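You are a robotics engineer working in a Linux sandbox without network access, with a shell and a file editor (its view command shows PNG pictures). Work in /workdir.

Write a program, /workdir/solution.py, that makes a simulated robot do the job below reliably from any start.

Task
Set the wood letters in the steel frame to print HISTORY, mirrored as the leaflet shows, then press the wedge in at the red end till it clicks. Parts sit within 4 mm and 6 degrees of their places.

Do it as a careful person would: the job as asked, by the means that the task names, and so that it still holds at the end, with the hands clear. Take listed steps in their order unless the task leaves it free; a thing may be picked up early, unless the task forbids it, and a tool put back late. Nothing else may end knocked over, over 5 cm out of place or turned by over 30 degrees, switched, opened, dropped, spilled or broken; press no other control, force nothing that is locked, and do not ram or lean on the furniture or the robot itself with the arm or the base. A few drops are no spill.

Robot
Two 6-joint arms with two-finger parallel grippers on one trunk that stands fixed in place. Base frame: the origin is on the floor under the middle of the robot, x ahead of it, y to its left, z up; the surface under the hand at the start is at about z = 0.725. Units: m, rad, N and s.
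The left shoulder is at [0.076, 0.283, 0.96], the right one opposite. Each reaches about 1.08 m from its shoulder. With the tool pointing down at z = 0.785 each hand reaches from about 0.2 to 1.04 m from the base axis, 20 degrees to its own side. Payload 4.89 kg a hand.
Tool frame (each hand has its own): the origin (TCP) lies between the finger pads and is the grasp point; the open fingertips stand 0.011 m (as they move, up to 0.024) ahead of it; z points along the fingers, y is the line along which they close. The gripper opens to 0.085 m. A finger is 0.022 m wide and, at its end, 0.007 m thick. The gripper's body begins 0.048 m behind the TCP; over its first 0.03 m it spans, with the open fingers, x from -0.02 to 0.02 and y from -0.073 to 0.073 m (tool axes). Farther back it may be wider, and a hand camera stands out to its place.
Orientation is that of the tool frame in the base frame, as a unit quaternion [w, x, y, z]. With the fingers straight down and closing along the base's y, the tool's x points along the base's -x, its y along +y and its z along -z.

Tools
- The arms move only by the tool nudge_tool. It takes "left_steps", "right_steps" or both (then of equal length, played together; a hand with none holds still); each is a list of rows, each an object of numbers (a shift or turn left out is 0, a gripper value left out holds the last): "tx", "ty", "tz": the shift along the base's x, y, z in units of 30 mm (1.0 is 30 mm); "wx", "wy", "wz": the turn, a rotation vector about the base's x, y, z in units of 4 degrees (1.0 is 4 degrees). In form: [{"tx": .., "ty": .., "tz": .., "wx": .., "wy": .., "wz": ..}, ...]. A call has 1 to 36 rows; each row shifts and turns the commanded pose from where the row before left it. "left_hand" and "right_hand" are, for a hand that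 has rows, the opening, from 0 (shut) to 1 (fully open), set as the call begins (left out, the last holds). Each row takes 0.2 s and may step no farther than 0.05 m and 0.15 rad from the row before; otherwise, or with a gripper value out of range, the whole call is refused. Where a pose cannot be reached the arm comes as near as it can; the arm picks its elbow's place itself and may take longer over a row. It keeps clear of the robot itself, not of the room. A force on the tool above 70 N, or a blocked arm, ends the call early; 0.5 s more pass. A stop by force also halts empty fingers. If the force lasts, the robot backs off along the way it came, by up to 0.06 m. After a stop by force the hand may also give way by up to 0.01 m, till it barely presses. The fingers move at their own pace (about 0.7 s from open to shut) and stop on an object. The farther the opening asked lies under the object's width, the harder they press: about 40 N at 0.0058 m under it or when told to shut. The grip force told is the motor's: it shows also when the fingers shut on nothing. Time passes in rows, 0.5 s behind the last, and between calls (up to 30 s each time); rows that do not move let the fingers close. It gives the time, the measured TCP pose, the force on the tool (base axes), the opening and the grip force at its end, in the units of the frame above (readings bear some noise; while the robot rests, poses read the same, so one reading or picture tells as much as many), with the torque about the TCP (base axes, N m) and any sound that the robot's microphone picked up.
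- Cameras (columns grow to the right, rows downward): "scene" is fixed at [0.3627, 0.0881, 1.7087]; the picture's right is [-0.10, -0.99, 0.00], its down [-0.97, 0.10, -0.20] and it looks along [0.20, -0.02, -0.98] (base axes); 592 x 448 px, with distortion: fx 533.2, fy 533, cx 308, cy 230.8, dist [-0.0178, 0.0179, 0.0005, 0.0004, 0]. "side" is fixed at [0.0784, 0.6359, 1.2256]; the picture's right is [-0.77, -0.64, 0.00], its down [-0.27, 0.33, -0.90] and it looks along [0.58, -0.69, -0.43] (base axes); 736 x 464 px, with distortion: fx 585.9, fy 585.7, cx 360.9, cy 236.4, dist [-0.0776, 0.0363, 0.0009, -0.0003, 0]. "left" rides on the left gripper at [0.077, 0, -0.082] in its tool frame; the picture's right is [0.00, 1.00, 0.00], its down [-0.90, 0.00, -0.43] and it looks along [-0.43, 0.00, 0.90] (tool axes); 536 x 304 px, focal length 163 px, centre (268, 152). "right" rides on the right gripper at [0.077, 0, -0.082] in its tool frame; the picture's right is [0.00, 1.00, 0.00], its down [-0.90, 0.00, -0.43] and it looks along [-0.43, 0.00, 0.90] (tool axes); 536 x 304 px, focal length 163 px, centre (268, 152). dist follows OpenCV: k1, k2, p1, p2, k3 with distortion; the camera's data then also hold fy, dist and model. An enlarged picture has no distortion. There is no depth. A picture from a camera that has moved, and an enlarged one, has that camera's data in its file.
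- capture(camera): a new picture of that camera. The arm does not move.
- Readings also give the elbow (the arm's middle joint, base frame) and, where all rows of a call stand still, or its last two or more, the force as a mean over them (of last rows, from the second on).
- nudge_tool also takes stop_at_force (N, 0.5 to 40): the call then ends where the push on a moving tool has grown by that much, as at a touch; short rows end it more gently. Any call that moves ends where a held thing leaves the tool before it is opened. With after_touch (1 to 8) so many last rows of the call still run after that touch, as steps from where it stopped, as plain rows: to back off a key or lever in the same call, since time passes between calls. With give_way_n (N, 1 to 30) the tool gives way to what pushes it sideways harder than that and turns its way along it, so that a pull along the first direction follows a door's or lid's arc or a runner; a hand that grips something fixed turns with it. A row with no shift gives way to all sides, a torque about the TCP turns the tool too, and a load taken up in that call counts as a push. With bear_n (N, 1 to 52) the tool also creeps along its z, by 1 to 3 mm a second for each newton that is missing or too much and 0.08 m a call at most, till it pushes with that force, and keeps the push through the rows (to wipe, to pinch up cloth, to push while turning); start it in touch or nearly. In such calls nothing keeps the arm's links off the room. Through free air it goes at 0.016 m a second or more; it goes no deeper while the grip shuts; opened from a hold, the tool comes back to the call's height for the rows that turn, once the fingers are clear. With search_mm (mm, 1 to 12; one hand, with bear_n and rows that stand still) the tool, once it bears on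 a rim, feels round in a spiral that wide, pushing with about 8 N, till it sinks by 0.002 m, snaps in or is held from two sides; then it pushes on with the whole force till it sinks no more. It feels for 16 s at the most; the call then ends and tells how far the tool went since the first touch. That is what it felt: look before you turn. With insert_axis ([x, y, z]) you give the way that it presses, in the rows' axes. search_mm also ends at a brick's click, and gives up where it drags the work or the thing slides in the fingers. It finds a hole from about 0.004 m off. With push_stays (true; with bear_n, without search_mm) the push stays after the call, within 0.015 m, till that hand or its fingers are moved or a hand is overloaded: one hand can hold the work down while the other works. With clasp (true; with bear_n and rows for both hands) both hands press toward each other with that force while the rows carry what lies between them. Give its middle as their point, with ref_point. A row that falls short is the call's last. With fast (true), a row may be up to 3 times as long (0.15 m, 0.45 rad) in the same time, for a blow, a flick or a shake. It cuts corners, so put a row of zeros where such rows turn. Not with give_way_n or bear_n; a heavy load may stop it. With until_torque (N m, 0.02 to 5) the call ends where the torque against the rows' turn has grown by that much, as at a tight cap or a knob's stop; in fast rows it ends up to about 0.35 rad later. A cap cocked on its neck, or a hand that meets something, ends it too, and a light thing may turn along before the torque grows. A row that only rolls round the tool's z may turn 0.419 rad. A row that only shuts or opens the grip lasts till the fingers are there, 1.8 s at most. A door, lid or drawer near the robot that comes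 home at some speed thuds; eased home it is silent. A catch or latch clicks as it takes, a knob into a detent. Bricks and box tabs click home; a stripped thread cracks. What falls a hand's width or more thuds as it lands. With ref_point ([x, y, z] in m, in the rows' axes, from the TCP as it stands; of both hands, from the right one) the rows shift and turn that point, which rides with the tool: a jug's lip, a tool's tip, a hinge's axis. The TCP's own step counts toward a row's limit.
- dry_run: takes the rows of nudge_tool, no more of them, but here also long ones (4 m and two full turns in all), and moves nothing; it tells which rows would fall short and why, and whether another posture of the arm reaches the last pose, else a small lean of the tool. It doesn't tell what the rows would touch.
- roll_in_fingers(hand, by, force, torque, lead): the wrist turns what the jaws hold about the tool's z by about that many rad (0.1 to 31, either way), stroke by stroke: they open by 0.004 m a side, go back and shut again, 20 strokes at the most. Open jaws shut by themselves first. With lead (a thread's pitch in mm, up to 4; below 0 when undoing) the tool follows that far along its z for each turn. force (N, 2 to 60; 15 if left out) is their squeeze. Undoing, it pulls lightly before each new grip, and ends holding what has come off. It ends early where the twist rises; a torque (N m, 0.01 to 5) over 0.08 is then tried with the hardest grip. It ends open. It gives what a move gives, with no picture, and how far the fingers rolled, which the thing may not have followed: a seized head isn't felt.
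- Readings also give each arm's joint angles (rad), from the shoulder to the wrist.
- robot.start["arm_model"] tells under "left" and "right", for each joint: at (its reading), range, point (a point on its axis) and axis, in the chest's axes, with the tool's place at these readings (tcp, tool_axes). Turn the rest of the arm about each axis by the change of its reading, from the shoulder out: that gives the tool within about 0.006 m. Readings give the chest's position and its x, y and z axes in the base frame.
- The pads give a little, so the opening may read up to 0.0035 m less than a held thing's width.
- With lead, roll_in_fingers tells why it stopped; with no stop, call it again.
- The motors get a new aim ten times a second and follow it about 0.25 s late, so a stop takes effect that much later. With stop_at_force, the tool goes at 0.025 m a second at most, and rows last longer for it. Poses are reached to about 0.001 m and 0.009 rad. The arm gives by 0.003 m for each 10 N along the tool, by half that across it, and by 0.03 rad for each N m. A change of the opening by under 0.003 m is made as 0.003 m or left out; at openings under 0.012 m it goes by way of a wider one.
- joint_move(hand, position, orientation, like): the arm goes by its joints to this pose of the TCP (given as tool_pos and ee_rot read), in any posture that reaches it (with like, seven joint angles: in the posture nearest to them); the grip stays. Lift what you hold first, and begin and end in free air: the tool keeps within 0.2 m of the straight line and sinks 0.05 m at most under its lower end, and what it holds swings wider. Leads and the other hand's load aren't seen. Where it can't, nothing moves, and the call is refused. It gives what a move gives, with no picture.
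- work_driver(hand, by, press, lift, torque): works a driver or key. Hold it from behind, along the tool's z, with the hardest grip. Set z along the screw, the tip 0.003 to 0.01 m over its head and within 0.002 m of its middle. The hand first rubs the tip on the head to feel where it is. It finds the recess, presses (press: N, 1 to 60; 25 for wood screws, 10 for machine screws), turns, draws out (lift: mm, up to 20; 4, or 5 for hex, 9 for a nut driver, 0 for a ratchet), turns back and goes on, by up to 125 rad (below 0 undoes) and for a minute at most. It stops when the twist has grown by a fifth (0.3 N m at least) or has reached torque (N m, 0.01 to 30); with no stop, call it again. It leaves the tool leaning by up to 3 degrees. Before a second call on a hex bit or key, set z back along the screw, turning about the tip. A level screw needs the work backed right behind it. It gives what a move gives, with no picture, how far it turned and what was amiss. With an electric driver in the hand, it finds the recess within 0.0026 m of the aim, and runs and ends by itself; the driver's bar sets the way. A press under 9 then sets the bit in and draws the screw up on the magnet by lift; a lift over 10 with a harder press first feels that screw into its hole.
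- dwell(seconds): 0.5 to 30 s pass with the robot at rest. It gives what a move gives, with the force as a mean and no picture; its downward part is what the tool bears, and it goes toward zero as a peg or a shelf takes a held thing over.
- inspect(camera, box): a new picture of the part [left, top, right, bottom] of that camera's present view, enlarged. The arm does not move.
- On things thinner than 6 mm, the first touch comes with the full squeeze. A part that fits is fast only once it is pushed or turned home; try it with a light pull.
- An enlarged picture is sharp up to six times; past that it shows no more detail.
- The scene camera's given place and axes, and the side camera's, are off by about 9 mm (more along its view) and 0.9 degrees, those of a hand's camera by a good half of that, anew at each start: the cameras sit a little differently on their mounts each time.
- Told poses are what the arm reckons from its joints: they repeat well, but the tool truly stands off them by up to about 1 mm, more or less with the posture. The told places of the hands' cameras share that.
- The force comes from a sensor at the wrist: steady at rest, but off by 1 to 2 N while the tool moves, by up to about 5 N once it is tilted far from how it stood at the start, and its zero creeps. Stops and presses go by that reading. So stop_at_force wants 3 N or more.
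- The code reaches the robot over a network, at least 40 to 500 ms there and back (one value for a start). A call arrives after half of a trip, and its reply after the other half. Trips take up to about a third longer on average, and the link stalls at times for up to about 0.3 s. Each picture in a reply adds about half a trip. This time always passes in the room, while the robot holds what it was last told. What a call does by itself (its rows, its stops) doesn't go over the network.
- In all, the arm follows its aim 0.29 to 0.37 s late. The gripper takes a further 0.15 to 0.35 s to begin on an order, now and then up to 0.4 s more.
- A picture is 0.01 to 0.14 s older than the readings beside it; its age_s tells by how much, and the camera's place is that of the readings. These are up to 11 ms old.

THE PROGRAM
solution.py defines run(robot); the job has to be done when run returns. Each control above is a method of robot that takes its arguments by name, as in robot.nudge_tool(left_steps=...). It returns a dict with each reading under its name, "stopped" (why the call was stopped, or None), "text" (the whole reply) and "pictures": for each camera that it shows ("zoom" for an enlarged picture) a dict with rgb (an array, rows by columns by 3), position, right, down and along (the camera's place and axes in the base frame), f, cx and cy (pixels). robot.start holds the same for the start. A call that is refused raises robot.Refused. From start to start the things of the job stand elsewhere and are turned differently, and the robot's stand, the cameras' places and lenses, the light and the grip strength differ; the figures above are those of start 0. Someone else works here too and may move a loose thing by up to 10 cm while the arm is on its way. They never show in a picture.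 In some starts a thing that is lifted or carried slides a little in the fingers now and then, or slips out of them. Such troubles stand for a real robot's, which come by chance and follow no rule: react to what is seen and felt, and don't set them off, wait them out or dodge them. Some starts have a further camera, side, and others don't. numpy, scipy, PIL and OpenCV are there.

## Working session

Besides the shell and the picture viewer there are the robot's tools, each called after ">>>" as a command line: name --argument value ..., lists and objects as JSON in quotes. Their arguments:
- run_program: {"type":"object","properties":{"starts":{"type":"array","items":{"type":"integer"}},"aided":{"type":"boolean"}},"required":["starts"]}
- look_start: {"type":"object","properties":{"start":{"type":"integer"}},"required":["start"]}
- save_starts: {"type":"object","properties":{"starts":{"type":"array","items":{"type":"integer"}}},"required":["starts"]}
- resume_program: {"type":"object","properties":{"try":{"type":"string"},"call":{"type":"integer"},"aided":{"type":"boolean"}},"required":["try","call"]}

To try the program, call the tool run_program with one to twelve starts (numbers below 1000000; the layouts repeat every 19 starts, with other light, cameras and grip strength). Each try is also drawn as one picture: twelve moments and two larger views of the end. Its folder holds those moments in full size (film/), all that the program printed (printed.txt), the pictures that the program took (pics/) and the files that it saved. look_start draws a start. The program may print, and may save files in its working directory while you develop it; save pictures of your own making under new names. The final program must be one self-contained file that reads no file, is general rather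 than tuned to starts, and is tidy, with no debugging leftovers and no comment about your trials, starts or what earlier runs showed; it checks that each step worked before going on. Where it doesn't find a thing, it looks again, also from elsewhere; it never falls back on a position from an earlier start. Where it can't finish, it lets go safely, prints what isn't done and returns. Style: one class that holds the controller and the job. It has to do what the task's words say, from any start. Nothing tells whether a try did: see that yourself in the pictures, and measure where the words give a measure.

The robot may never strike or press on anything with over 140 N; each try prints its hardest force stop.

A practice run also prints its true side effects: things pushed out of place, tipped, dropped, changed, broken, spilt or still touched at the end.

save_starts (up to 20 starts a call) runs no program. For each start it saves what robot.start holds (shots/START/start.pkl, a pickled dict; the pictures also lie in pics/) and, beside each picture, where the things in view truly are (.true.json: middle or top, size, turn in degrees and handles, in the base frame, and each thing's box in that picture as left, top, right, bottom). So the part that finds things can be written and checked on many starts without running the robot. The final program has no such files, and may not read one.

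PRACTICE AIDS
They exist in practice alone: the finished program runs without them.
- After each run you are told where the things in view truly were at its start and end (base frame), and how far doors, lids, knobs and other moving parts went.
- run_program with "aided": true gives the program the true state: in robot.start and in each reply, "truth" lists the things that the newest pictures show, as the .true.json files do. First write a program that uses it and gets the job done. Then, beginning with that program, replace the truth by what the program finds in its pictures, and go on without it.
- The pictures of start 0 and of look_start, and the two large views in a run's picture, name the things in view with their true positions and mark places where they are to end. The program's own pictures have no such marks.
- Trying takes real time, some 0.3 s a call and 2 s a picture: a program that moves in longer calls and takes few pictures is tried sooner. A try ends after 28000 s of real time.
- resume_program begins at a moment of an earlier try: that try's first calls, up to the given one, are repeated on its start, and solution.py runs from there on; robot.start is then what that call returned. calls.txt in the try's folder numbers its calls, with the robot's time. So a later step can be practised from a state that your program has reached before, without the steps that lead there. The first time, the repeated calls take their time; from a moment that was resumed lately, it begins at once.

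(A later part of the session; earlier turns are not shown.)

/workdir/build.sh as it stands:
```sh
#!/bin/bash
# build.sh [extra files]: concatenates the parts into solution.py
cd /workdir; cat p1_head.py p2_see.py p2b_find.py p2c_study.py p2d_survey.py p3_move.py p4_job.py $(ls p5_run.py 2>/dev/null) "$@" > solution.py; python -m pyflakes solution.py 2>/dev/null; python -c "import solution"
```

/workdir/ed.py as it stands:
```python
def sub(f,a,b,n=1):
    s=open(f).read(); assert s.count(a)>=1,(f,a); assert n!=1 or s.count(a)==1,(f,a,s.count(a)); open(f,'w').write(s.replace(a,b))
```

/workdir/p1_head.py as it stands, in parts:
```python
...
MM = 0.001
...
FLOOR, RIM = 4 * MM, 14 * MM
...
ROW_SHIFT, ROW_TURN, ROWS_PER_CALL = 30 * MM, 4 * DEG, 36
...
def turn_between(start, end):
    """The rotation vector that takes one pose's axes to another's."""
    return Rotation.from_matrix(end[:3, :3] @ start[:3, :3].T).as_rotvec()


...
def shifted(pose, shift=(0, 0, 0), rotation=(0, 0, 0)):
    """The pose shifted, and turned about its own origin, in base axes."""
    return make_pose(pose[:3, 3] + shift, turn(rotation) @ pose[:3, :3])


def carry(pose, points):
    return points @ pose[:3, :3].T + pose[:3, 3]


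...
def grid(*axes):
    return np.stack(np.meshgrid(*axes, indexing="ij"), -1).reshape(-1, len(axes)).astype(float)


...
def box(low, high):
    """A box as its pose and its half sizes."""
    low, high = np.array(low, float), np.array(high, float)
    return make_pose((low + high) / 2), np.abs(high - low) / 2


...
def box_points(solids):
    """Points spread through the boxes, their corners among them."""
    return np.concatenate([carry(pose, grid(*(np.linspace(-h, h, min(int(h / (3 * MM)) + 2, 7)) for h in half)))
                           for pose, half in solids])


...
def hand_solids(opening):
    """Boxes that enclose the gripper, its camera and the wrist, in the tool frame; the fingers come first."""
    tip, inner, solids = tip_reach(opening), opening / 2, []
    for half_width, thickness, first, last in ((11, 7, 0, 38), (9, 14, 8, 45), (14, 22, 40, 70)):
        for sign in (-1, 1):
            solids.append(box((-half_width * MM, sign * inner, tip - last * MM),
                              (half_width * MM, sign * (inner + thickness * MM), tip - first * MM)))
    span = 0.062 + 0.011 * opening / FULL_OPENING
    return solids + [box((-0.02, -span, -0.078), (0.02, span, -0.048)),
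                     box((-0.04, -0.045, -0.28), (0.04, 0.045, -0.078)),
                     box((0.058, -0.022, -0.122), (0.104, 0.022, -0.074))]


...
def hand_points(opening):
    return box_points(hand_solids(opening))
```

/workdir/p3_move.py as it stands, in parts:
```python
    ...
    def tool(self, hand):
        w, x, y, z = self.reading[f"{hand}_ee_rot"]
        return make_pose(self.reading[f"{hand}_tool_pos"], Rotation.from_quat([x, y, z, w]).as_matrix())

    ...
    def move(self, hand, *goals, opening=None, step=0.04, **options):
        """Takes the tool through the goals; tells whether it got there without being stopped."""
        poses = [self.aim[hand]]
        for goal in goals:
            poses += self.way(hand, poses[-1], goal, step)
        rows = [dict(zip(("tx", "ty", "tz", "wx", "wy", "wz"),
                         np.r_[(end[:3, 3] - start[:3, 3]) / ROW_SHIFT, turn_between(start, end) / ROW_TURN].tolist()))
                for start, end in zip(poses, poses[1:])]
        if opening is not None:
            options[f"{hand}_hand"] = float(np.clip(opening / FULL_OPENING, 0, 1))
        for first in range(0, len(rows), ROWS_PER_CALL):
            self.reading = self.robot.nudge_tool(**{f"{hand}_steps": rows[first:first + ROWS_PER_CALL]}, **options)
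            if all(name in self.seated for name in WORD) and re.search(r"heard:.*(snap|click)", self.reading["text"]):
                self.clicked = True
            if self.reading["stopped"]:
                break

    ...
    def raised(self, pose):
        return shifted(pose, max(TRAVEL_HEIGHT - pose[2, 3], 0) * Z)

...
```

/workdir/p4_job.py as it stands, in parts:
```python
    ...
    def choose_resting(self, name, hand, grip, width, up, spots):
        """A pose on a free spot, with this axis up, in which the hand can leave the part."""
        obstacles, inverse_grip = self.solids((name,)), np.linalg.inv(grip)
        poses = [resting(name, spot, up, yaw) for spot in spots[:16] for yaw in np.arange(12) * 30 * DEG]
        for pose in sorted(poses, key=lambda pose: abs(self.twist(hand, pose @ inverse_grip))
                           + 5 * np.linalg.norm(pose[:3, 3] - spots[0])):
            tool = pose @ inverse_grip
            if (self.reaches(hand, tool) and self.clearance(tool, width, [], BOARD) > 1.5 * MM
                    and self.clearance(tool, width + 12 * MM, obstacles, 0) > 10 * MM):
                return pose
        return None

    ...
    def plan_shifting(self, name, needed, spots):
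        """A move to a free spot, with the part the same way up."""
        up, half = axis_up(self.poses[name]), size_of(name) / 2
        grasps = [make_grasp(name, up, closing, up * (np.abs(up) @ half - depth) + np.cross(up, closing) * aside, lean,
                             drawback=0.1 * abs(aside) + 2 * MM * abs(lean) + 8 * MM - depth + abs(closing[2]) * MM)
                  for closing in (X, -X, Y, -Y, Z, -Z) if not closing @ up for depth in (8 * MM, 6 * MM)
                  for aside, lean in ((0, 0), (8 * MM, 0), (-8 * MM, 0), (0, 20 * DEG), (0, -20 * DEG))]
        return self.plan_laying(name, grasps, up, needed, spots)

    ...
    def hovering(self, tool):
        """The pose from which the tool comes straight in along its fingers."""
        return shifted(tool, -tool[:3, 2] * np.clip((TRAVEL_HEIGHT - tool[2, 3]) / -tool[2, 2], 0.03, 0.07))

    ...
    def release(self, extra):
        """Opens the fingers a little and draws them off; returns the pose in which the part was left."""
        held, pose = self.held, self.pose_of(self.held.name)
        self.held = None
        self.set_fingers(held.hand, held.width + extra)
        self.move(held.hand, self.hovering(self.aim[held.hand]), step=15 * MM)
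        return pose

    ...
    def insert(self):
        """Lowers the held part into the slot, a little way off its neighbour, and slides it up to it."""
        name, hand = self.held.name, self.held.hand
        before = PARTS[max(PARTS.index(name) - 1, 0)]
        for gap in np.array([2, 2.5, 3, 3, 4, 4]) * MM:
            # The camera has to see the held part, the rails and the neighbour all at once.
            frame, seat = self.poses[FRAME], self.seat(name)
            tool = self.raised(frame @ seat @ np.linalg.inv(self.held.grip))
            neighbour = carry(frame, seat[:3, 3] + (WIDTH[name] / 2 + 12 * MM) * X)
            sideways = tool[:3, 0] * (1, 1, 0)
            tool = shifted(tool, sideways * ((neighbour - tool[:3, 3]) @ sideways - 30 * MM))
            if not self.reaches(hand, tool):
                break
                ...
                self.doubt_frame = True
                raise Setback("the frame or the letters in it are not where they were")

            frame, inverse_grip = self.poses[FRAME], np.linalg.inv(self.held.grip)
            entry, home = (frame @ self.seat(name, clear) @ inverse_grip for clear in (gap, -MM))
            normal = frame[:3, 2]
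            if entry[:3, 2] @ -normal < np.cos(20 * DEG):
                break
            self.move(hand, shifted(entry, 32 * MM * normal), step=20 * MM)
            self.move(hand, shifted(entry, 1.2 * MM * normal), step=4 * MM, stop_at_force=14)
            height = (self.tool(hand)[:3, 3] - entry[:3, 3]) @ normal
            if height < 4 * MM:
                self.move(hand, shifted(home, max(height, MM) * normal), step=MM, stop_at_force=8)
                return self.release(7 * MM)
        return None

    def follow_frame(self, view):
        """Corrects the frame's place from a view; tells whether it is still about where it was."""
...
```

```bash
cd /workdir; cat > /tmp/e.py <<'E'
from ed import sub
sub('p4_job.py','''        for gap in np.array([2, 2.5, 3, 3, 4, 4]) * MM:''','''        for gap in (2 * MM, 3 * MM, 4 * MM):''')
sub('p4_job.py','''            self.move(hand, shifted(entry, 32 * MM * normal), step=20 * MM)
            self.move(hand, shifted(entry, 1.2 * MM * normal), step=4 * MM, stop_at_force=14)
            height = (self.tool(hand)[:3, 3] - entry[:3, 3]) @ normal
            if height < 4 * MM:
                self.move(hand, shifted(home, max(height, MM) * normal), step=MM, stop_at_force=8)
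                return self.release(7 * MM)
''','''            self.move(hand, shifted(entry, 32 * MM * normal), step=20 * MM)
            self.move(hand, shifted(entry, 1.2 * MM * normal), step=4 * MM, stop_at_force=7)
            if 4 * MM < (self.tool(hand)[:3, 3] - entry[:3, 3]) @ normal < RIM:
                self.move(hand, *[self.aim[hand]] * 4, bear_n=8, search_mm=3)
            _, across, height = (self.tool(hand)[:3, 3] - entry[:3, 3]) @ frame[:3, :3]
            if height < 4 * MM:
                self.move(hand, shifted(home, frame[:3, :3] @ (0, across, max(height, MM))), step=MM, stop_at_force=8)
                return self.release(7 * MM)
''')
sub('p4_job.py','''"""Lowers the held part into the slot, a little way off its neighbour, and slides it up to it."""''',
'''"""Lowers the held part into the slot, by feel if it meets the rim, and slides it up to its neighbour."""''')
sub('p4_job.py','''        self.move(held.hand, self.hovering(self.aim[held.hand]), step=15 * MM)
        return pose''','''        self.move(held.hand, self.raised(self.aim[held.hand]), step=15 * MM)
        return pose''')
sub('p4_job.py','"""Opens the fingers a little and draws them off;','"""Opens the fingers a little and lifts them off;')
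sub('p4_job.py','obstacles, 0) > 10 * MM','obstacles, 0) > 16 * MM')
sub('p4_job.py','for depth in (8 * MM, 6 * MM)','for depth in (8 * MM, 6 * MM, 4 * MM)')
sub('p3_move.py','''        rows = [dict(zip(("tx", "ty", "tz", "wx", "wy", "wz"),
                         np.r_[(end[:3, 3] - start[:3, 3]) / ROW_SHIFT, turn_between(start, end) / ROW_TURN].tolist()))
                for start, end in zip(poses, poses[1:])]
''','''        steps = [np.r_[(end[:3, 3] - start[:3, 3]) / ROW_SHIFT, turn_between(start, end) / ROW_TURN]
                 for start, end in zip(poses, poses[1:])]
        rows = [dict(zip(("tx", "ty", "tz", "wx", "wy", "wz"), values)) for values in np.round(steps, 5).tolist()]
''')
sub('p1_head.py','''    """Points spread through the boxes, their corners among them."""
    return np.concatenate([carry(pose, grid(*(np.linspace(-h, h, min(int(h / (3 * MM)) + 2, 7)) for h in half)))
                           for pose, half in solids])
''','''    """Points spread over the faces of the boxes, their corners among them."""
    clouds = []
    for pose, half in solids:
        shares = grid(*(np.linspace(-1, 1, int(np.sqrt(h / MM) * 1.5) + 1) for h in half))
        clouds.append(carry(pose, shares[np.abs(shares).max(1) == 1] * half))
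    return np.concatenate(clouds)
''')
sub('p1_head.py','''                     box((-0.04, -0.045, -0.28), (0.04, 0.045, -0.078)),
''','''                     box((-0.04, -0.045, -0.1), (0.04, 0.045, -0.078)),
                     box((-0.052, -0.052, -0.28), (0.052, 0.052, -0.1)),
''')
E
python /tmp/e.py; ./build.sh dev.py; python - <<'E'
import solution as s
print(len(s.hand_points(0.04)), [len(s.box_points([b])) for b in s.hand_solids(0.04)])
E
```

```text
2382 [90, 90, 110, 110, 132, 132, 326, 334, 762, 296]
```

>>> run_program --starts '[25,28,29,31]'

```text
start 25: the program ran to its end; ended at 521 s after 214 calls; force stops 0; side effects: none; picture: runs/027_start25/film.png
truly, at the start (base frame, m): steel type frame middle [0.516, 0.049, 0.738], turned 21.0 degrees; wood letter h middle [0.498, 0.172, 0.743], turned 59.0 degrees; wood letter i middle [0.53, -0.215, 0.743], turned 168.0 degrees; wood letter s middle [0.6, -0.25, 0.743], turned -95.0 degrees; wood letter t middle [0.594, 0.205, 0.743], turned 8.0 degrees; wood letter o middle [0.63, 0.275, 0.743], turned -17.0 degrees; wood letter r middle [0.543, 0.239, 0.743], turned 173.0 degrees; wood letter y middle [0.602, -0.182, 0.743], turned 180.0 degrees; red locking wedge middle [0.49, -0.286, 0.74], turned -18.0 degrees; blue folder middle [0.865, -0.439, 0.986], turned -89.0 degrees; stack of papers middle [0.865, -0.436, 0.973], turned -90.0 degrees; black folder middle [0.867, -0.434, 0.96], turned -90.0 degrees; stack of papers middle [0.865, -0.436, 0.947], turned -91.0 degrees; black folder middle [0.865, -0.435, 0.933], turned -91.0 degrees; stack of papers middle [0.863, -0.437, 0.885], turned -90.0 degrees; stack of papers middle [0.866, -0.438, 0.875], turned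 -91.0 degrees
truly, at the end (base frame, m): steel type frame middle [0.516, 0.049, 0.738], turned 22.0 degrees; wood letter h middle [0.608, 0.085, 0.747], turned 22.0 degrees; wood letter i middle [0.585, 0.076, 0.747], turned -158.0 degrees; wood letter s middle [0.565, 0.068, 0.747], turned -158.0 degrees; wood letter t middle [0.542, 0.059, 0.747], turned 22.0 degrees; wood letter o middle [0.514, 0.048, 0.747], turned 22.0 degrees; wood letter r middle [0.485, 0.036, 0.747], turned 22.0 degrees; wood letter y middle [0.457, 0.025, 0.747], turned 23.0 degrees; red locking wedge middle [0.433, 0.016, 0.745], turned 23.0 degrees; in tray middle [0.57, -0.462, 0.747], turned -90.0 degrees; computer mouse middle [0.415, 0.745, 0.746], turned -40.0 degrees; mouse mat middle [0.4, 0.735, 0.726], turned -58.0 degrees; pocket diary middle [0.682, 0.363, 0.733], turned -108.0 degrees
truly, parts that move: disc player play key slides from 0 (shut) to 2 (open) mm: -0 at the start, -0 to -0 on the way, -0 at the end; disc player lid turns from 0 (shut) to 75 (open) degrees: -0 at the start, -0 to -0 on the way, -0 at the end
HISTORY is set and the wedge has clicked home.
SUM cpu 119

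start 28: the program ran to its end; ended at 406 s after 212 calls; force stops 0; side effects: none; picture: runs/027_start28/film.png
truly, at the start (base frame, m): steel type frame middle [0.552, 0.0, 0.738], turned -90.0 degrees; wood letter h middle [0.465, 0.131, 0.741], turned -95.0 degrees; wood letter i middle [0.481, -0.156, 0.743], turned 41.0 degrees; wood letter s middle [0.6, -0.25, 0.743], turned -95.0 degrees; wood letter t middle [0.637, 0.196, 0.743], turned 168.0 degrees; wood letter o middle [0.641, 0.276, 0.743], turned -49.0 degrees; wood letter r middle [0.534, 0.244, 0.743], turned -31.0 degrees; wood letter y middle [0.602, -0.182, 0.743], turned 180.0 degrees; red locking wedge middle [0.54, -0.237, 0.741], turned -135.0 degrees; wood type board middle [0.56, 0.0, 0.728], turned -90.0 degrees; wood type leaflet middle [0.822, -0.068, 0.858], turned -80.0 degrees; pocket diary middle [0.673, 0.372, 0.733], turned -97.0 degrees; in tray middle [0.57, -0.462, 0.747], turned -90.0 degrees; stack of papers middle [0.865, -0.436, 0.973], turned -90.0 degrees; blue folder middle [0.865, -0.439, 0.986], turned -89.0 degrees; black folder middle [0.867, -0.434, 0.96], turned -90.0 degrees
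truly, at the end (base frame, m): steel type frame middle [0.551, -0.001, 0.738], turned -91.0 degrees; wood letter h middle [0.55, -0.1, 0.747], turned -91.0 degrees; wood letter i middle [0.55, -0.075, 0.747], turned -91.0 degrees; wood letter s middle [0.55, -0.054, 0.747], turned -91.0 degrees; wood letter t middle [0.551, -0.029, 0.747], turned -91.0 degrees; wood letter o middle [0.551, 0.001, 0.747], turned -91.0 degrees; wood letter r middle [0.551, 0.033, 0.747], turned -91.0 degrees; wood letter y middle [0.551, 0.062, 0.747], turned -91.0 degrees; red locking wedge middle [0.552, 0.088, 0.745], turned 89.0 degrees; in tray middle [0.57, -0.462, 0.747], turned -90.0 degrees; mouse mat middle [0.4, 0.735, 0.726], turned -58.0 degrees; pocket diary middle [0.673, 0.372, 0.733], turned -97.0 degrees
truly, parts that move: disc player play key slides from 0 (shut) to 2 (open) mm: -0 at the start, -0 to -0 on the way, -0 at the end; disc player lid turns from 0 (shut) to 75 (open) degrees: -0 at the start, -0 to -0 on the way, -0 at the end
HISTORY is set and the wedge has clicked home.
SUM cpu 42

start 29: the program ran to its end; ended at 496 s after 232 calls; force stops 0; side effects: none; picture: runs/027_start29/film.png
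truly, at the start (base frame, m): steel type frame middle [0.552, 0.0, 0.738], turned -90.0 degrees; wood letter h middle [0.527, 0.198, 0.743], turned -106.0 degrees; wood letter i middle [0.471, -0.158, 0.742], turned 84.0 degrees; wood letter s middle [0.6, -0.25, 0.743], turned -95.0 degrees; wood letter t middle [0.623, 0.092, 0.743], turned -80.0 degrees; wood letter o middle [0.6, 0.246, 0.743], turned 0.0 degrees; wood letter r middle [0.518, 0.247, 0.743], turned 90.0 degrees; wood letter y middle [0.602, -0.182, 0.743], turned 180.0 degrees; red locking wedge middle [0.537, -0.243, 0.741], turned -76.0 degrees; blue folder middle [0.865, -0.439, 0.986], turned -89.0 degrees; stack of papers middle [0.865, -0.436, 0.973], turned -90.0 degrees; black folder middle [0.867, -0.434, 0.96], turned -90.0 degrees; stack of papers middle [0.865, -0.436, 0.947], turned -91.0 degrees; black folder middle [0.865, -0.435, 0.933], turned -91.0 degrees; in tray middle [0.57, -0.462, 0.747], turned -90.0 degrees; stack of papers middle [0.863, -0.437, 0.885], turned -90.0 degrees
truly, at the end (base frame, m): steel type frame middle [0.55, -0.001, 0.738], turned -91.0 degrees; wood letter h middle [0.548, -0.1, 0.747], turned 89.0 degrees; wood letter i middle [0.549, -0.075, 0.747], turned 89.0 degrees; wood letter s middle [0.549, -0.054, 0.747], turned -91.0 degrees; wood letter t middle [0.55, -0.029, 0.747], turned -91.0 degrees; wood letter o middle [0.55, 0.001, 0.747], turned -91.0 degrees; wood letter r middle [0.551, 0.033, 0.747], turned -91.0 degrees; wood letter y middle [0.552, 0.062, 0.747], turned -91.0 degrees; red locking wedge middle [0.552, 0.088, 0.745], turned 88.0 degrees; in tray middle [0.57, -0.462, 0.747], turned -90.0 degrees; computer mouse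 middle [0.415, 0.745, 0.746], turned -40.0 degrees; mouse mat middle [0.4, 0.735, 0.726], turned -58.0 degrees; pocket diary middle [0.725, 0.342, 0.733], turned -77.0 degrees
truly, parts that move: disc player play key slides from 0 (shut) to 2 (open) mm: -0 at the start, -0 to -0 on the way, -0 at the end; disc player lid turns from 0 (shut) to 75 (open) degrees: -0 at the start, -0 to -0 on the way, -0 at the end
Trying again: S is not seen in its place.
Trying again: wedge is not seen in its place.
HISTORY is set and the wedge has clicked home.
SUM cpu 45

start 31: the program ran to its end; ended at 393 s after 197 calls; force stops 0; side effects: none; picture: runs/027_start31/film.png
truly, at the start (base frame, m): steel type frame middle [0.548, -0.003, 0.738], turned -89.0 degrees; wood letter h middle [0.514, 0.177, 0.743], turned -83.0 degrees; wood letter i middle [0.476, -0.159, 0.743], turned 149.0 degrees; wood letter s middle [0.6, -0.252, 0.743], turned -94.0 degrees; wood letter t middle [0.634, 0.106, 0.743], turned -148.0 degrees; wood letter o middle [0.593, 0.244, 0.743], turned 1.0 degrees; wood letter r middle [0.511, 0.244, 0.743], turned 91.0 degrees; wood letter y middle [0.601, -0.184, 0.743], turned -179.0 degrees; red locking wedge middle [0.546, -0.257, 0.741], turned 36.0 degrees; stack of papers middle [0.865, -0.436, 0.973], turned -90.0 degrees; blue folder middle [0.865, -0.439, 0.986], turned -89.0 degrees; black folder middle [0.867, -0.434, 0.96], turned -90.0 degrees; stack of papers middle [0.865, -0.436, 0.947], turned -91.0 degrees; black folder middle [0.865, -0.435, 0.933], turned -91.0 degrees; stack of papers middle [0.863, -0.437, 0.885], turned -90.0 degrees; stack of papers middle [0.866, -0.438, 0.875], turned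 -91.0 degrees
truly, at the end (base frame, m): steel type frame middle [0.548, -0.003, 0.738], turned -89.0 degrees; wood letter h middle [0.55, -0.102, 0.747], turned -89.0 degrees; wood letter i middle [0.55, -0.077, 0.747], turned 91.0 degrees; wood letter s middle [0.549, -0.056, 0.747], turned -89.0 degrees; wood letter t middle [0.548, -0.031, 0.747], turned -89.0 degrees; wood letter o middle [0.548, -0.001, 0.747], turned 91.0 degrees; wood letter r middle [0.548, 0.031, 0.747], turned -89.0 degrees; wood letter y middle [0.548, 0.06, 0.747], turned -89.0 degrees; red locking wedge middle [0.547, 0.086, 0.745], turned -89.0 degrees; in tray middle [0.57, -0.462, 0.747], turned -90.0 degrees; mouse mat middle [0.4, 0.735, 0.726], turned -58.0 degrees; pocket diary middle [0.736, 0.357, 0.733], turned -82.0 degrees
truly, parts that move: disc player play key slides from 0 (shut) to 2 (open) mm: -0 at the start, -0 to -0 on the way, -0 at the end; disc player lid turns from 0 (shut) to 75 (open) degrees: -0 at the start, -0 to -0 on the way, -0 at the end
HISTORY is set and the wedge has clicked home.
SUM cpu 39
```

```bash
cd /workdir; for s in 25 28 29 31; do echo == $s; grep -B1 -A2 "search_mm" runs/027_start$s/log.txt | cut -c1-150 | sed 's/(\(right\|left\) hand): the force on.*//'; done; grep -n "Trying" runs/027_start29/log.txt
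```

```text
== 25
  #104 t=296 r x8 {'stop_at_force': 7} -> [580.9, 75.1, 778.0] F[1.1, 0.5, -0.4] w40.0 stopped in row 8 
  #105 t=303 r x4 {'bear_n': 8, 'search_mm': 3} -> [579.4, 73.1, 770.3] F[1.2, 1.5, 0.9] w40.0 stopped in row 4 (right hand): it sank and bears again,
     TEXT the right tool went since the first touch: [-0.0016, -0.0019, 0.0004]
  #106 t=305 r x5 {'stop_at_force': 8} -> [582.5, 74.5, 772.3] F[-0.6, 2.8, -0.8] w40.0 
--
  #132 t=357 l x8 {'stop_at_force': 7} -> [538.8, 57.3, 775.2] F[-0.2, 0.0, 0.5] w40.0 stopped in row 8 
  #133 t=364 l x4 {'bear_n': 8, 'search_mm': 3} -> [542.1, 58.8, 768.5] F[0.0, 1.1, 0.4] w40.0 stopped in row 4 (left hand): it sank and bears again, 
     TEXT the left tool went since the first touch: [0.0032, 0.0012, 0.0002]
  #134 t=366 l x2 {'stop_at_force': 8} -> [541.2, 58.2, 769.6] F[0.2, 0.0, 0.2] w40.0 
== 28
  #74 t=155 l x8 {'stop_at_force': 7} -> [552.4, -96.7, 776.4] F[-1.5, -0.3, -1.6] w40.0 stopped in row 8 
  #75 t=173 l x4 {'bear_n': 8, 'search_mm': 3} -> [549.6, -98.3, 767.9] F[-3.9, 4.9, 7.7] w40.0 
     TEXT the left tool went since the first touch: [-0.0028, -0.0017, -0.0002]
  #76 t=174 l x4 {'stop_at_force': 8} -> [550.0, -99.5, 768.2] F[-3.1, 1.9, 1.7] w40.0 
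--
  #142 t=289 l x8 {'stop_at_force': 7} -> [551.4, 5.0, 777.5] F[-1.0, -1.0, 0.1] w40.0 stopped in row 8 
  #143 t=292 l x4 {'bear_n': 8, 'search_mm': 3} -> [551.0, 4.8, 768.7] F[0.7, 0.7, 1.0] w40.0 stopped in row 4 (left hand): it sank and bears again, o
     TEXT the left tool went since the first touch: [-0.0002, -0.0001, -0.0083]
  #144 t=293 l x4 {'stop_at_force': 8} -> [550.8, 2.8, 771.8] F[-0.2, 1.1, -0.6] w40.0 
== 29
  #72 t=160 l x8 {'stop_at_force': 7} -> [553.4, -97.4, 779.7] F[-0.5, 0.1, 0.5] w40.0 stopped in row 8 
  #73 t=164 l x4 {'bear_n': 8, 'search_mm': 3} -> [552.6, -99.1, 770.7] F[0.5, 0.0, 1.8] w40.0 stopped in row 4 (left hand): it sank and bears again, 
     TEXT the left tool went since the first touch: [-0.0009, -0.0016, -0.009]
  #74 t=165 l x3 {'stop_at_force': 8} -> [552.6, -98.8, 772.3] F[-0.2, 0.1, -0.3] w40.0 
--
  #87 t=190 r x8 {'stop_at_force': 7} -> [552.5, -68.0, 776.9] F[-1.8, -0.5, 0.7] w40.0 stopped in row 8 
  #88 t=208 r x4 {'bear_n': 8, 'search_mm': 3} -> [552.6, -66.6, 769.1] F[-4.4, 2.4, 5.2] w40.0 
     TEXT the right tool went since the first touch: [0.0001, 0.0016, -0.0005]
  #89 t=210 r x6 {'stop_at_force': 8} -> [552.8, -70.1, 769.1] F[-1.5, 6.1, -0.2] w40.0 
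--
  #101 t=230 r x8 {'stop_at_force': 7} -> [552.7, -52.6, 776.4] F[-0.9, 0.6, -1.4] w40.0 stopped in row 8 
  #102 t=242 r x4 {'bear_n': 8, 'search_mm': 3} -> [549.2, -44.2, 768.8] F[-3.4, -4.0, 7.7] w40.0 
     TEXT the right tool went since the first touch: [-0.0038, 0.0081, -0.0001]
  #103 t=246 r x12 {'stop_at_force': 8} -> [548.8, -54.1, 769.1] F[-1.2, 3.9, 2.0] w40.0 
--
  #150 t=336 l x8 {'stop_at_force': 7} -> [551.7, 33.2, 777.0] F[-0.3, 0.4, 0.6] w40.0 stopped in row 8 
  #151 t=339 l x4 {'bear_n': 8, 'search_mm': 3} -> [550.5, 34.3, 768.5] F[0.1, -0.1, 1.6] w40.0 stopped in row 4 (left hand): it sank and bears again,
     TEXT the left tool went since the first touch: [-0.001, 0.0007, -0.0085]
  #152 t=341 l x4 {'stop_at_force': 8} -> [550.7, 31.9, 769.7] F[0.4, 3.0, 0.6] w40.0 
== 31
  #74 t=163 l x8 {'stop_at_force': 7} -> [550.5, -99.5, 779.0] F[-0.2, 0.0, 0.3] w40.0 stopped in row 8 
  #75 t=166 l x4 {'bear_n': 8, 'search_mm': 3} -> [550.1, -99.2, 770.7] F[0.3, 0.0, 1.6] w40.0 stopped in row 4 (left hand): it sank and bears again, 
     TEXT the left tool went since the first touch: [-0.0002, 0.0001, -0.008]
  #76 t=168 l x4 {'stop_at_force': 8} -> [550.7, -101.8, 773.1] F[-0.7, 0.4, 0.3] w40.0 
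133:Trying again: S is not seen in its place.
269:Trying again: wedge is not seen in its place.
```

```bash
cd /workdir; sed -n 128,134p runs/027_start29/log.txt | cut -c1-150; sed -n 232,300p runs/027_start29/log.txt | cut -c1-150 | grep -v "search(0.0s) [HISTORY] "
```

```text
  #103 t=246 r x12 {'stop_at_force': 8} -> [548.8, -54.1, 769.1] F[-1.2, 3.9, 2.0] w40.0 
  #104 t=248 r x1 {'right_hand': 0.553} -> [548.8, -54.1, 769.1] F[0.0, 0.2, -0.9] w46.8 
  #105 t=249 r x4 {} -> [549.9, -55.3, 813.8] F[-0.4, 0.4, -1.6] w46.8 
    search(0.0s) S v[36] 0.72 [548.5 -51.1 743.4] yaw -88.4 up [-0.042 -0.031  0.999]
    seat S False [-1.6 -4.3 -2.8] [-1.7  2.3  1.3]
Trying again: S is not seen in its place.
  #107 t=253 r x11 {'right_hand': 1.0} -> [553.7, -7.8, 814.1] F[0.1, 0.0, -1.0] w85.2 
    seat H True [ 0.8  0.7 -2.5] [0.  0.6 0.4]
    seat I True [-0.1  2.5 -4.9] [2.1 1.2 0.2]
    seat S True [ 0.   0.5 -2.3] [-0.6  0.2  1. ]
  #172 t=375 r x2 {'right_hand': 1.0} -> [549.0, 2.1, 827.5] F[-0.1, -0.2, 0.1] w85.2 
    fit frame v[54] 0.69 [549.3  -8.  732.5] yaw -91.2 up [-0.001 -0.002  1.   ]
    seat T True [-0.   2.  -3.4] [1.  1.  0.5]
    seat O True [ 0.4  0.6 -1.8] [0.  0.2 0.4]
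    seat R True [-0.2  0.5 -1.8] [-0.4  0.   0.4]
  #174 t=377 r x2 {'right_hand': 1.0} -> [551.2, 62.4, 826.6] F[-0.2, 0.3, 0.0] w85.2 
    fit frame v[55] 0.77 [549.2  -8.4 732.5] yaw -91.1 up [-0.001 -0.002  1.   ]
    search(0.1s) Y v[55] 0.74 [552.1  63.  744.1] yaw -91.1 up [-0.015 -0.009  1.   ]
    seat Y True [-1.6  1.5 -2.7] [-0.4  0.8  0. ]
PICK wedge right merit 4.1 opening 54 width 40 
  #176 t=380 r x10 {'right_hand': 0.635} -> [537.8, -245.9, 814.3] F[-0.3, 0.8, -0.7] w54.4 
    fit wedge v[56] 0.66 [ 536.9 -243.   741.2] yaw 104.3 up [ 0.017 -0.012  1.   ]
    fit wedge v[25, 26, 27, 56] 0.70 [ 536.8 -242.6  742.1] yaw 104.0 up [0.005 0.002 1.   ]
  #178 t=384 r x11 {'stop_at_force': 8} -> [537.7, -245.8, 766.0] F[-0.6, 0.5, -0.7] w54.4 
  #179 t=386 r x1 {'right_hand': 0.0} -> [537.5, -245.9, 766.0] F[-0.7, 0.6, -1.0] w40.0 
  #180 t=388 r x4 {} -> [537.2, -245.8, 815.1] F[-0.5, 0.5, -1.1] w40.0 
  #181 t=393 r x21 {} -> [552.1, 96.3, 815.3] F[-0.2, 0.0, -1.2] w40.0 
    search(0.1s) wedge v[57] 0.69 [552.   95.5 789.5] yaw -91.3 up [ 0.017 -0.     1.   ]
    grip change [-2.1  0.1  2. ] [-0.   1.1  0. ]
    fit frame v[57] 0.57 [549.9  -8.5 732.5] yaw -91.1 up [-0.001 -0.002  1.   ]
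    seat Y True [-3.  -0.4 -2.7] [-4.7  4.4  1.1]
  #183 t=395 r x1 {} -> [552.8, 88.1, 805.1] F[-0.4, 0.2, -1.0] w40.0 
  #184 t=397 r x8 {'stop_at_force': 7} -> [552.5, 88.5, 774.1] F[-2.0, 0.5, 0.7] w40.0 
  #185 t=398 r x2 {'stop_at_force': 8} -> [552.5, 88.9, 774.1] F[-2.3, -0.7, 0.2] w40.0 
  #186 t=400 r x1 {'right_hand': 0.553} -> [553.9, 89.5, 773.9] F[-0.1, 0.2, -0.2] w46.8 
  #187 t=401 r x3 {} -> [553.4, 89.3, 814.6] F[-0.7, 0.6, -1.6] w46.8 
    search(0.0s) wedge v[58] 0.45 [551.9  94.8 747.3] yaw -91.3 up [-0.001 -0.002  1.   ]
    seat wedge False [-6.  -0.1  0.5] [ 0.   0.  -0.1]
Trying again: wedge is not seen in its place.
  #189 t=405 r x11 {'right_hand': 1.0} -> [550.0, -8.6, 815.1] F[0.1, 1.1, -0.8] w85.2 
  #191 t=410 r x19 {'right_hand': 1.0} -> [549.9, -8.2, 815.0] F[-0.6, 1.0, -0.3] w85.2 
    search(0.6s) frame v[59, 60] 0.68 [549.7  -8.1 732.5] yaw -91.2 up [-0.001  0.001  1.   ]
  #193 t=416 r x19 {'right_hand': 1.0} -> [547.9, -76.7, 826.2] F[-0.2, 0.4, -0.8] w85.2 
    fit frame v[61] 0.60 [549.7  -8.1 732.5] yaw -91.2 up [-0.001  0.001  1.   ]
    search(0.1s) H v[61] 0.73 [ 548.7 -100.2  744.1] yaw -90.9 up [-0.003  0.002  1.   ]
    seat H True [ 0.8  0.8 -2.5] [0.1 0.1 0.2]
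    seat I True [ 0.   2.4 -4.5] [ 1.9 -0.1 -0. ]
    seat S True [-0.2  0.2 -1.6] [-0.9  0.1  0.9]
  #195 t=417 r x2 {'right_hand': 1.0} -> [549.3, 2.1, 826.4] F[-0.2, 0.3, -0.9] w85.2 
    fit frame v[62] 0.69 [549.6  -8.1 732.5] yaw -91.1 up [-0.001  0.001  1.   ]
    search(0.1s) T v[62] 0.71 [550.8 -29.3 743.9] yaw -90.8 up [-0.016  0.012  1.   ]
    seat T True [ 0.1  1.6 -2.8] [0.7 0.9 0.4]
    seat O True [ 0.3  0.5 -1.6] [-0.1  0.1  0.5]
    seat R True [-0.2  0.4 -1.6] [-0.5 -0.1  0.4]
  #197 t=419 r x2 {'right_hand': 1.0} -> [550.7, 63.5, 826.5] F[-0.7, 0.2, -0.6] w85.2 
    fit frame v[63] 0.68 [549.5  -8.4 732.5] yaw -91.1 up [-0.001  0.001  1.   ]
    search(0.1s) Y v[63] 0.75 [552.4  62.7 744.1] yaw -91.2 up [-0.027 -0.005  1.   ]
    seat Y True [-1.3  1.5 -2.8] [-0.3  1.5 -0.1]
IDENTIFY ['wedge'] [552.  89. 748.]
  #199 t=423 r x15 {} -> [399.2, -480.6, 948.5] F[-0.1, 0.2, 0.0] w85.2 
  #200 t=427 l x15 {'left_hand': 1.0} -> [552.0, 87.3, 829.1] F[0.6, 0.7, 0.0] w85.2 
  #202 t=431 l x15 {'left_hand': 1.0} -> [552.1, 87.2, 829.3] F[-0.2, 0.5, 0.2] w85.2 
  #204 t=436 l x15 {'left_hand': 1.0} -> [552.1, 87.2, 829.2] F[-0.4, 0.7, -0.1] w85.2 
    search(1.3s) wedge v[64, 65, 66] 0.70 [551.5  88.6 747. ] yaw 88.1 up [0.009 0.002 1.   ]
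    search(2.2s) wedge v[64, 65, 66] 0.50 [551.7  87.4 748.2] yaw 90.0 up [ 0.969  0.009 -0.246]
  #206 t=444 l x20 {} -> [400.3, 479.9, 951.3] F[0.8, -0.6, 0.3] w85.2 
```

```bash
cd /workdir && ls && wc -l p*.py
```

```text
build.sh
c12.npy
cal.py
col.py
dev.py
dev1.py
dev2.py
dev3.py
ed.py
f1.py
f2.py
f3.py
fault.py
fault2.py
fault3.py
g1.py
k1.py
k2.py
k3.py
l1.py
l2.py
l3.py
l4.py
l5.py
l6.py
meas.py
meas2.py
meas3.py
mont.py
off.py
p1_head.py
p2_see.py
p2b_find.py
p2c_study.py
p2d_survey.py
p3_move.py
p4_job.py
p5_run.py
pics
runs
shots
show.py
solution.py
start0
t1.py
t10.py
t2.py
t3.py
t4.py
t5.py
t6.py
t7.py
t8.py
t9.py
tr.py
w1.py
w2.py
w3.py
w4.py
w5.py
xp.py
  335 p1_head.py
  243 p2_see.py
   16 p2b_find.py
  131 p2c_study.py
  141 p2d_survey.py
  112 p3_move.py
  389 p4_job.py
    2 p5_run.py
 1369 total
```

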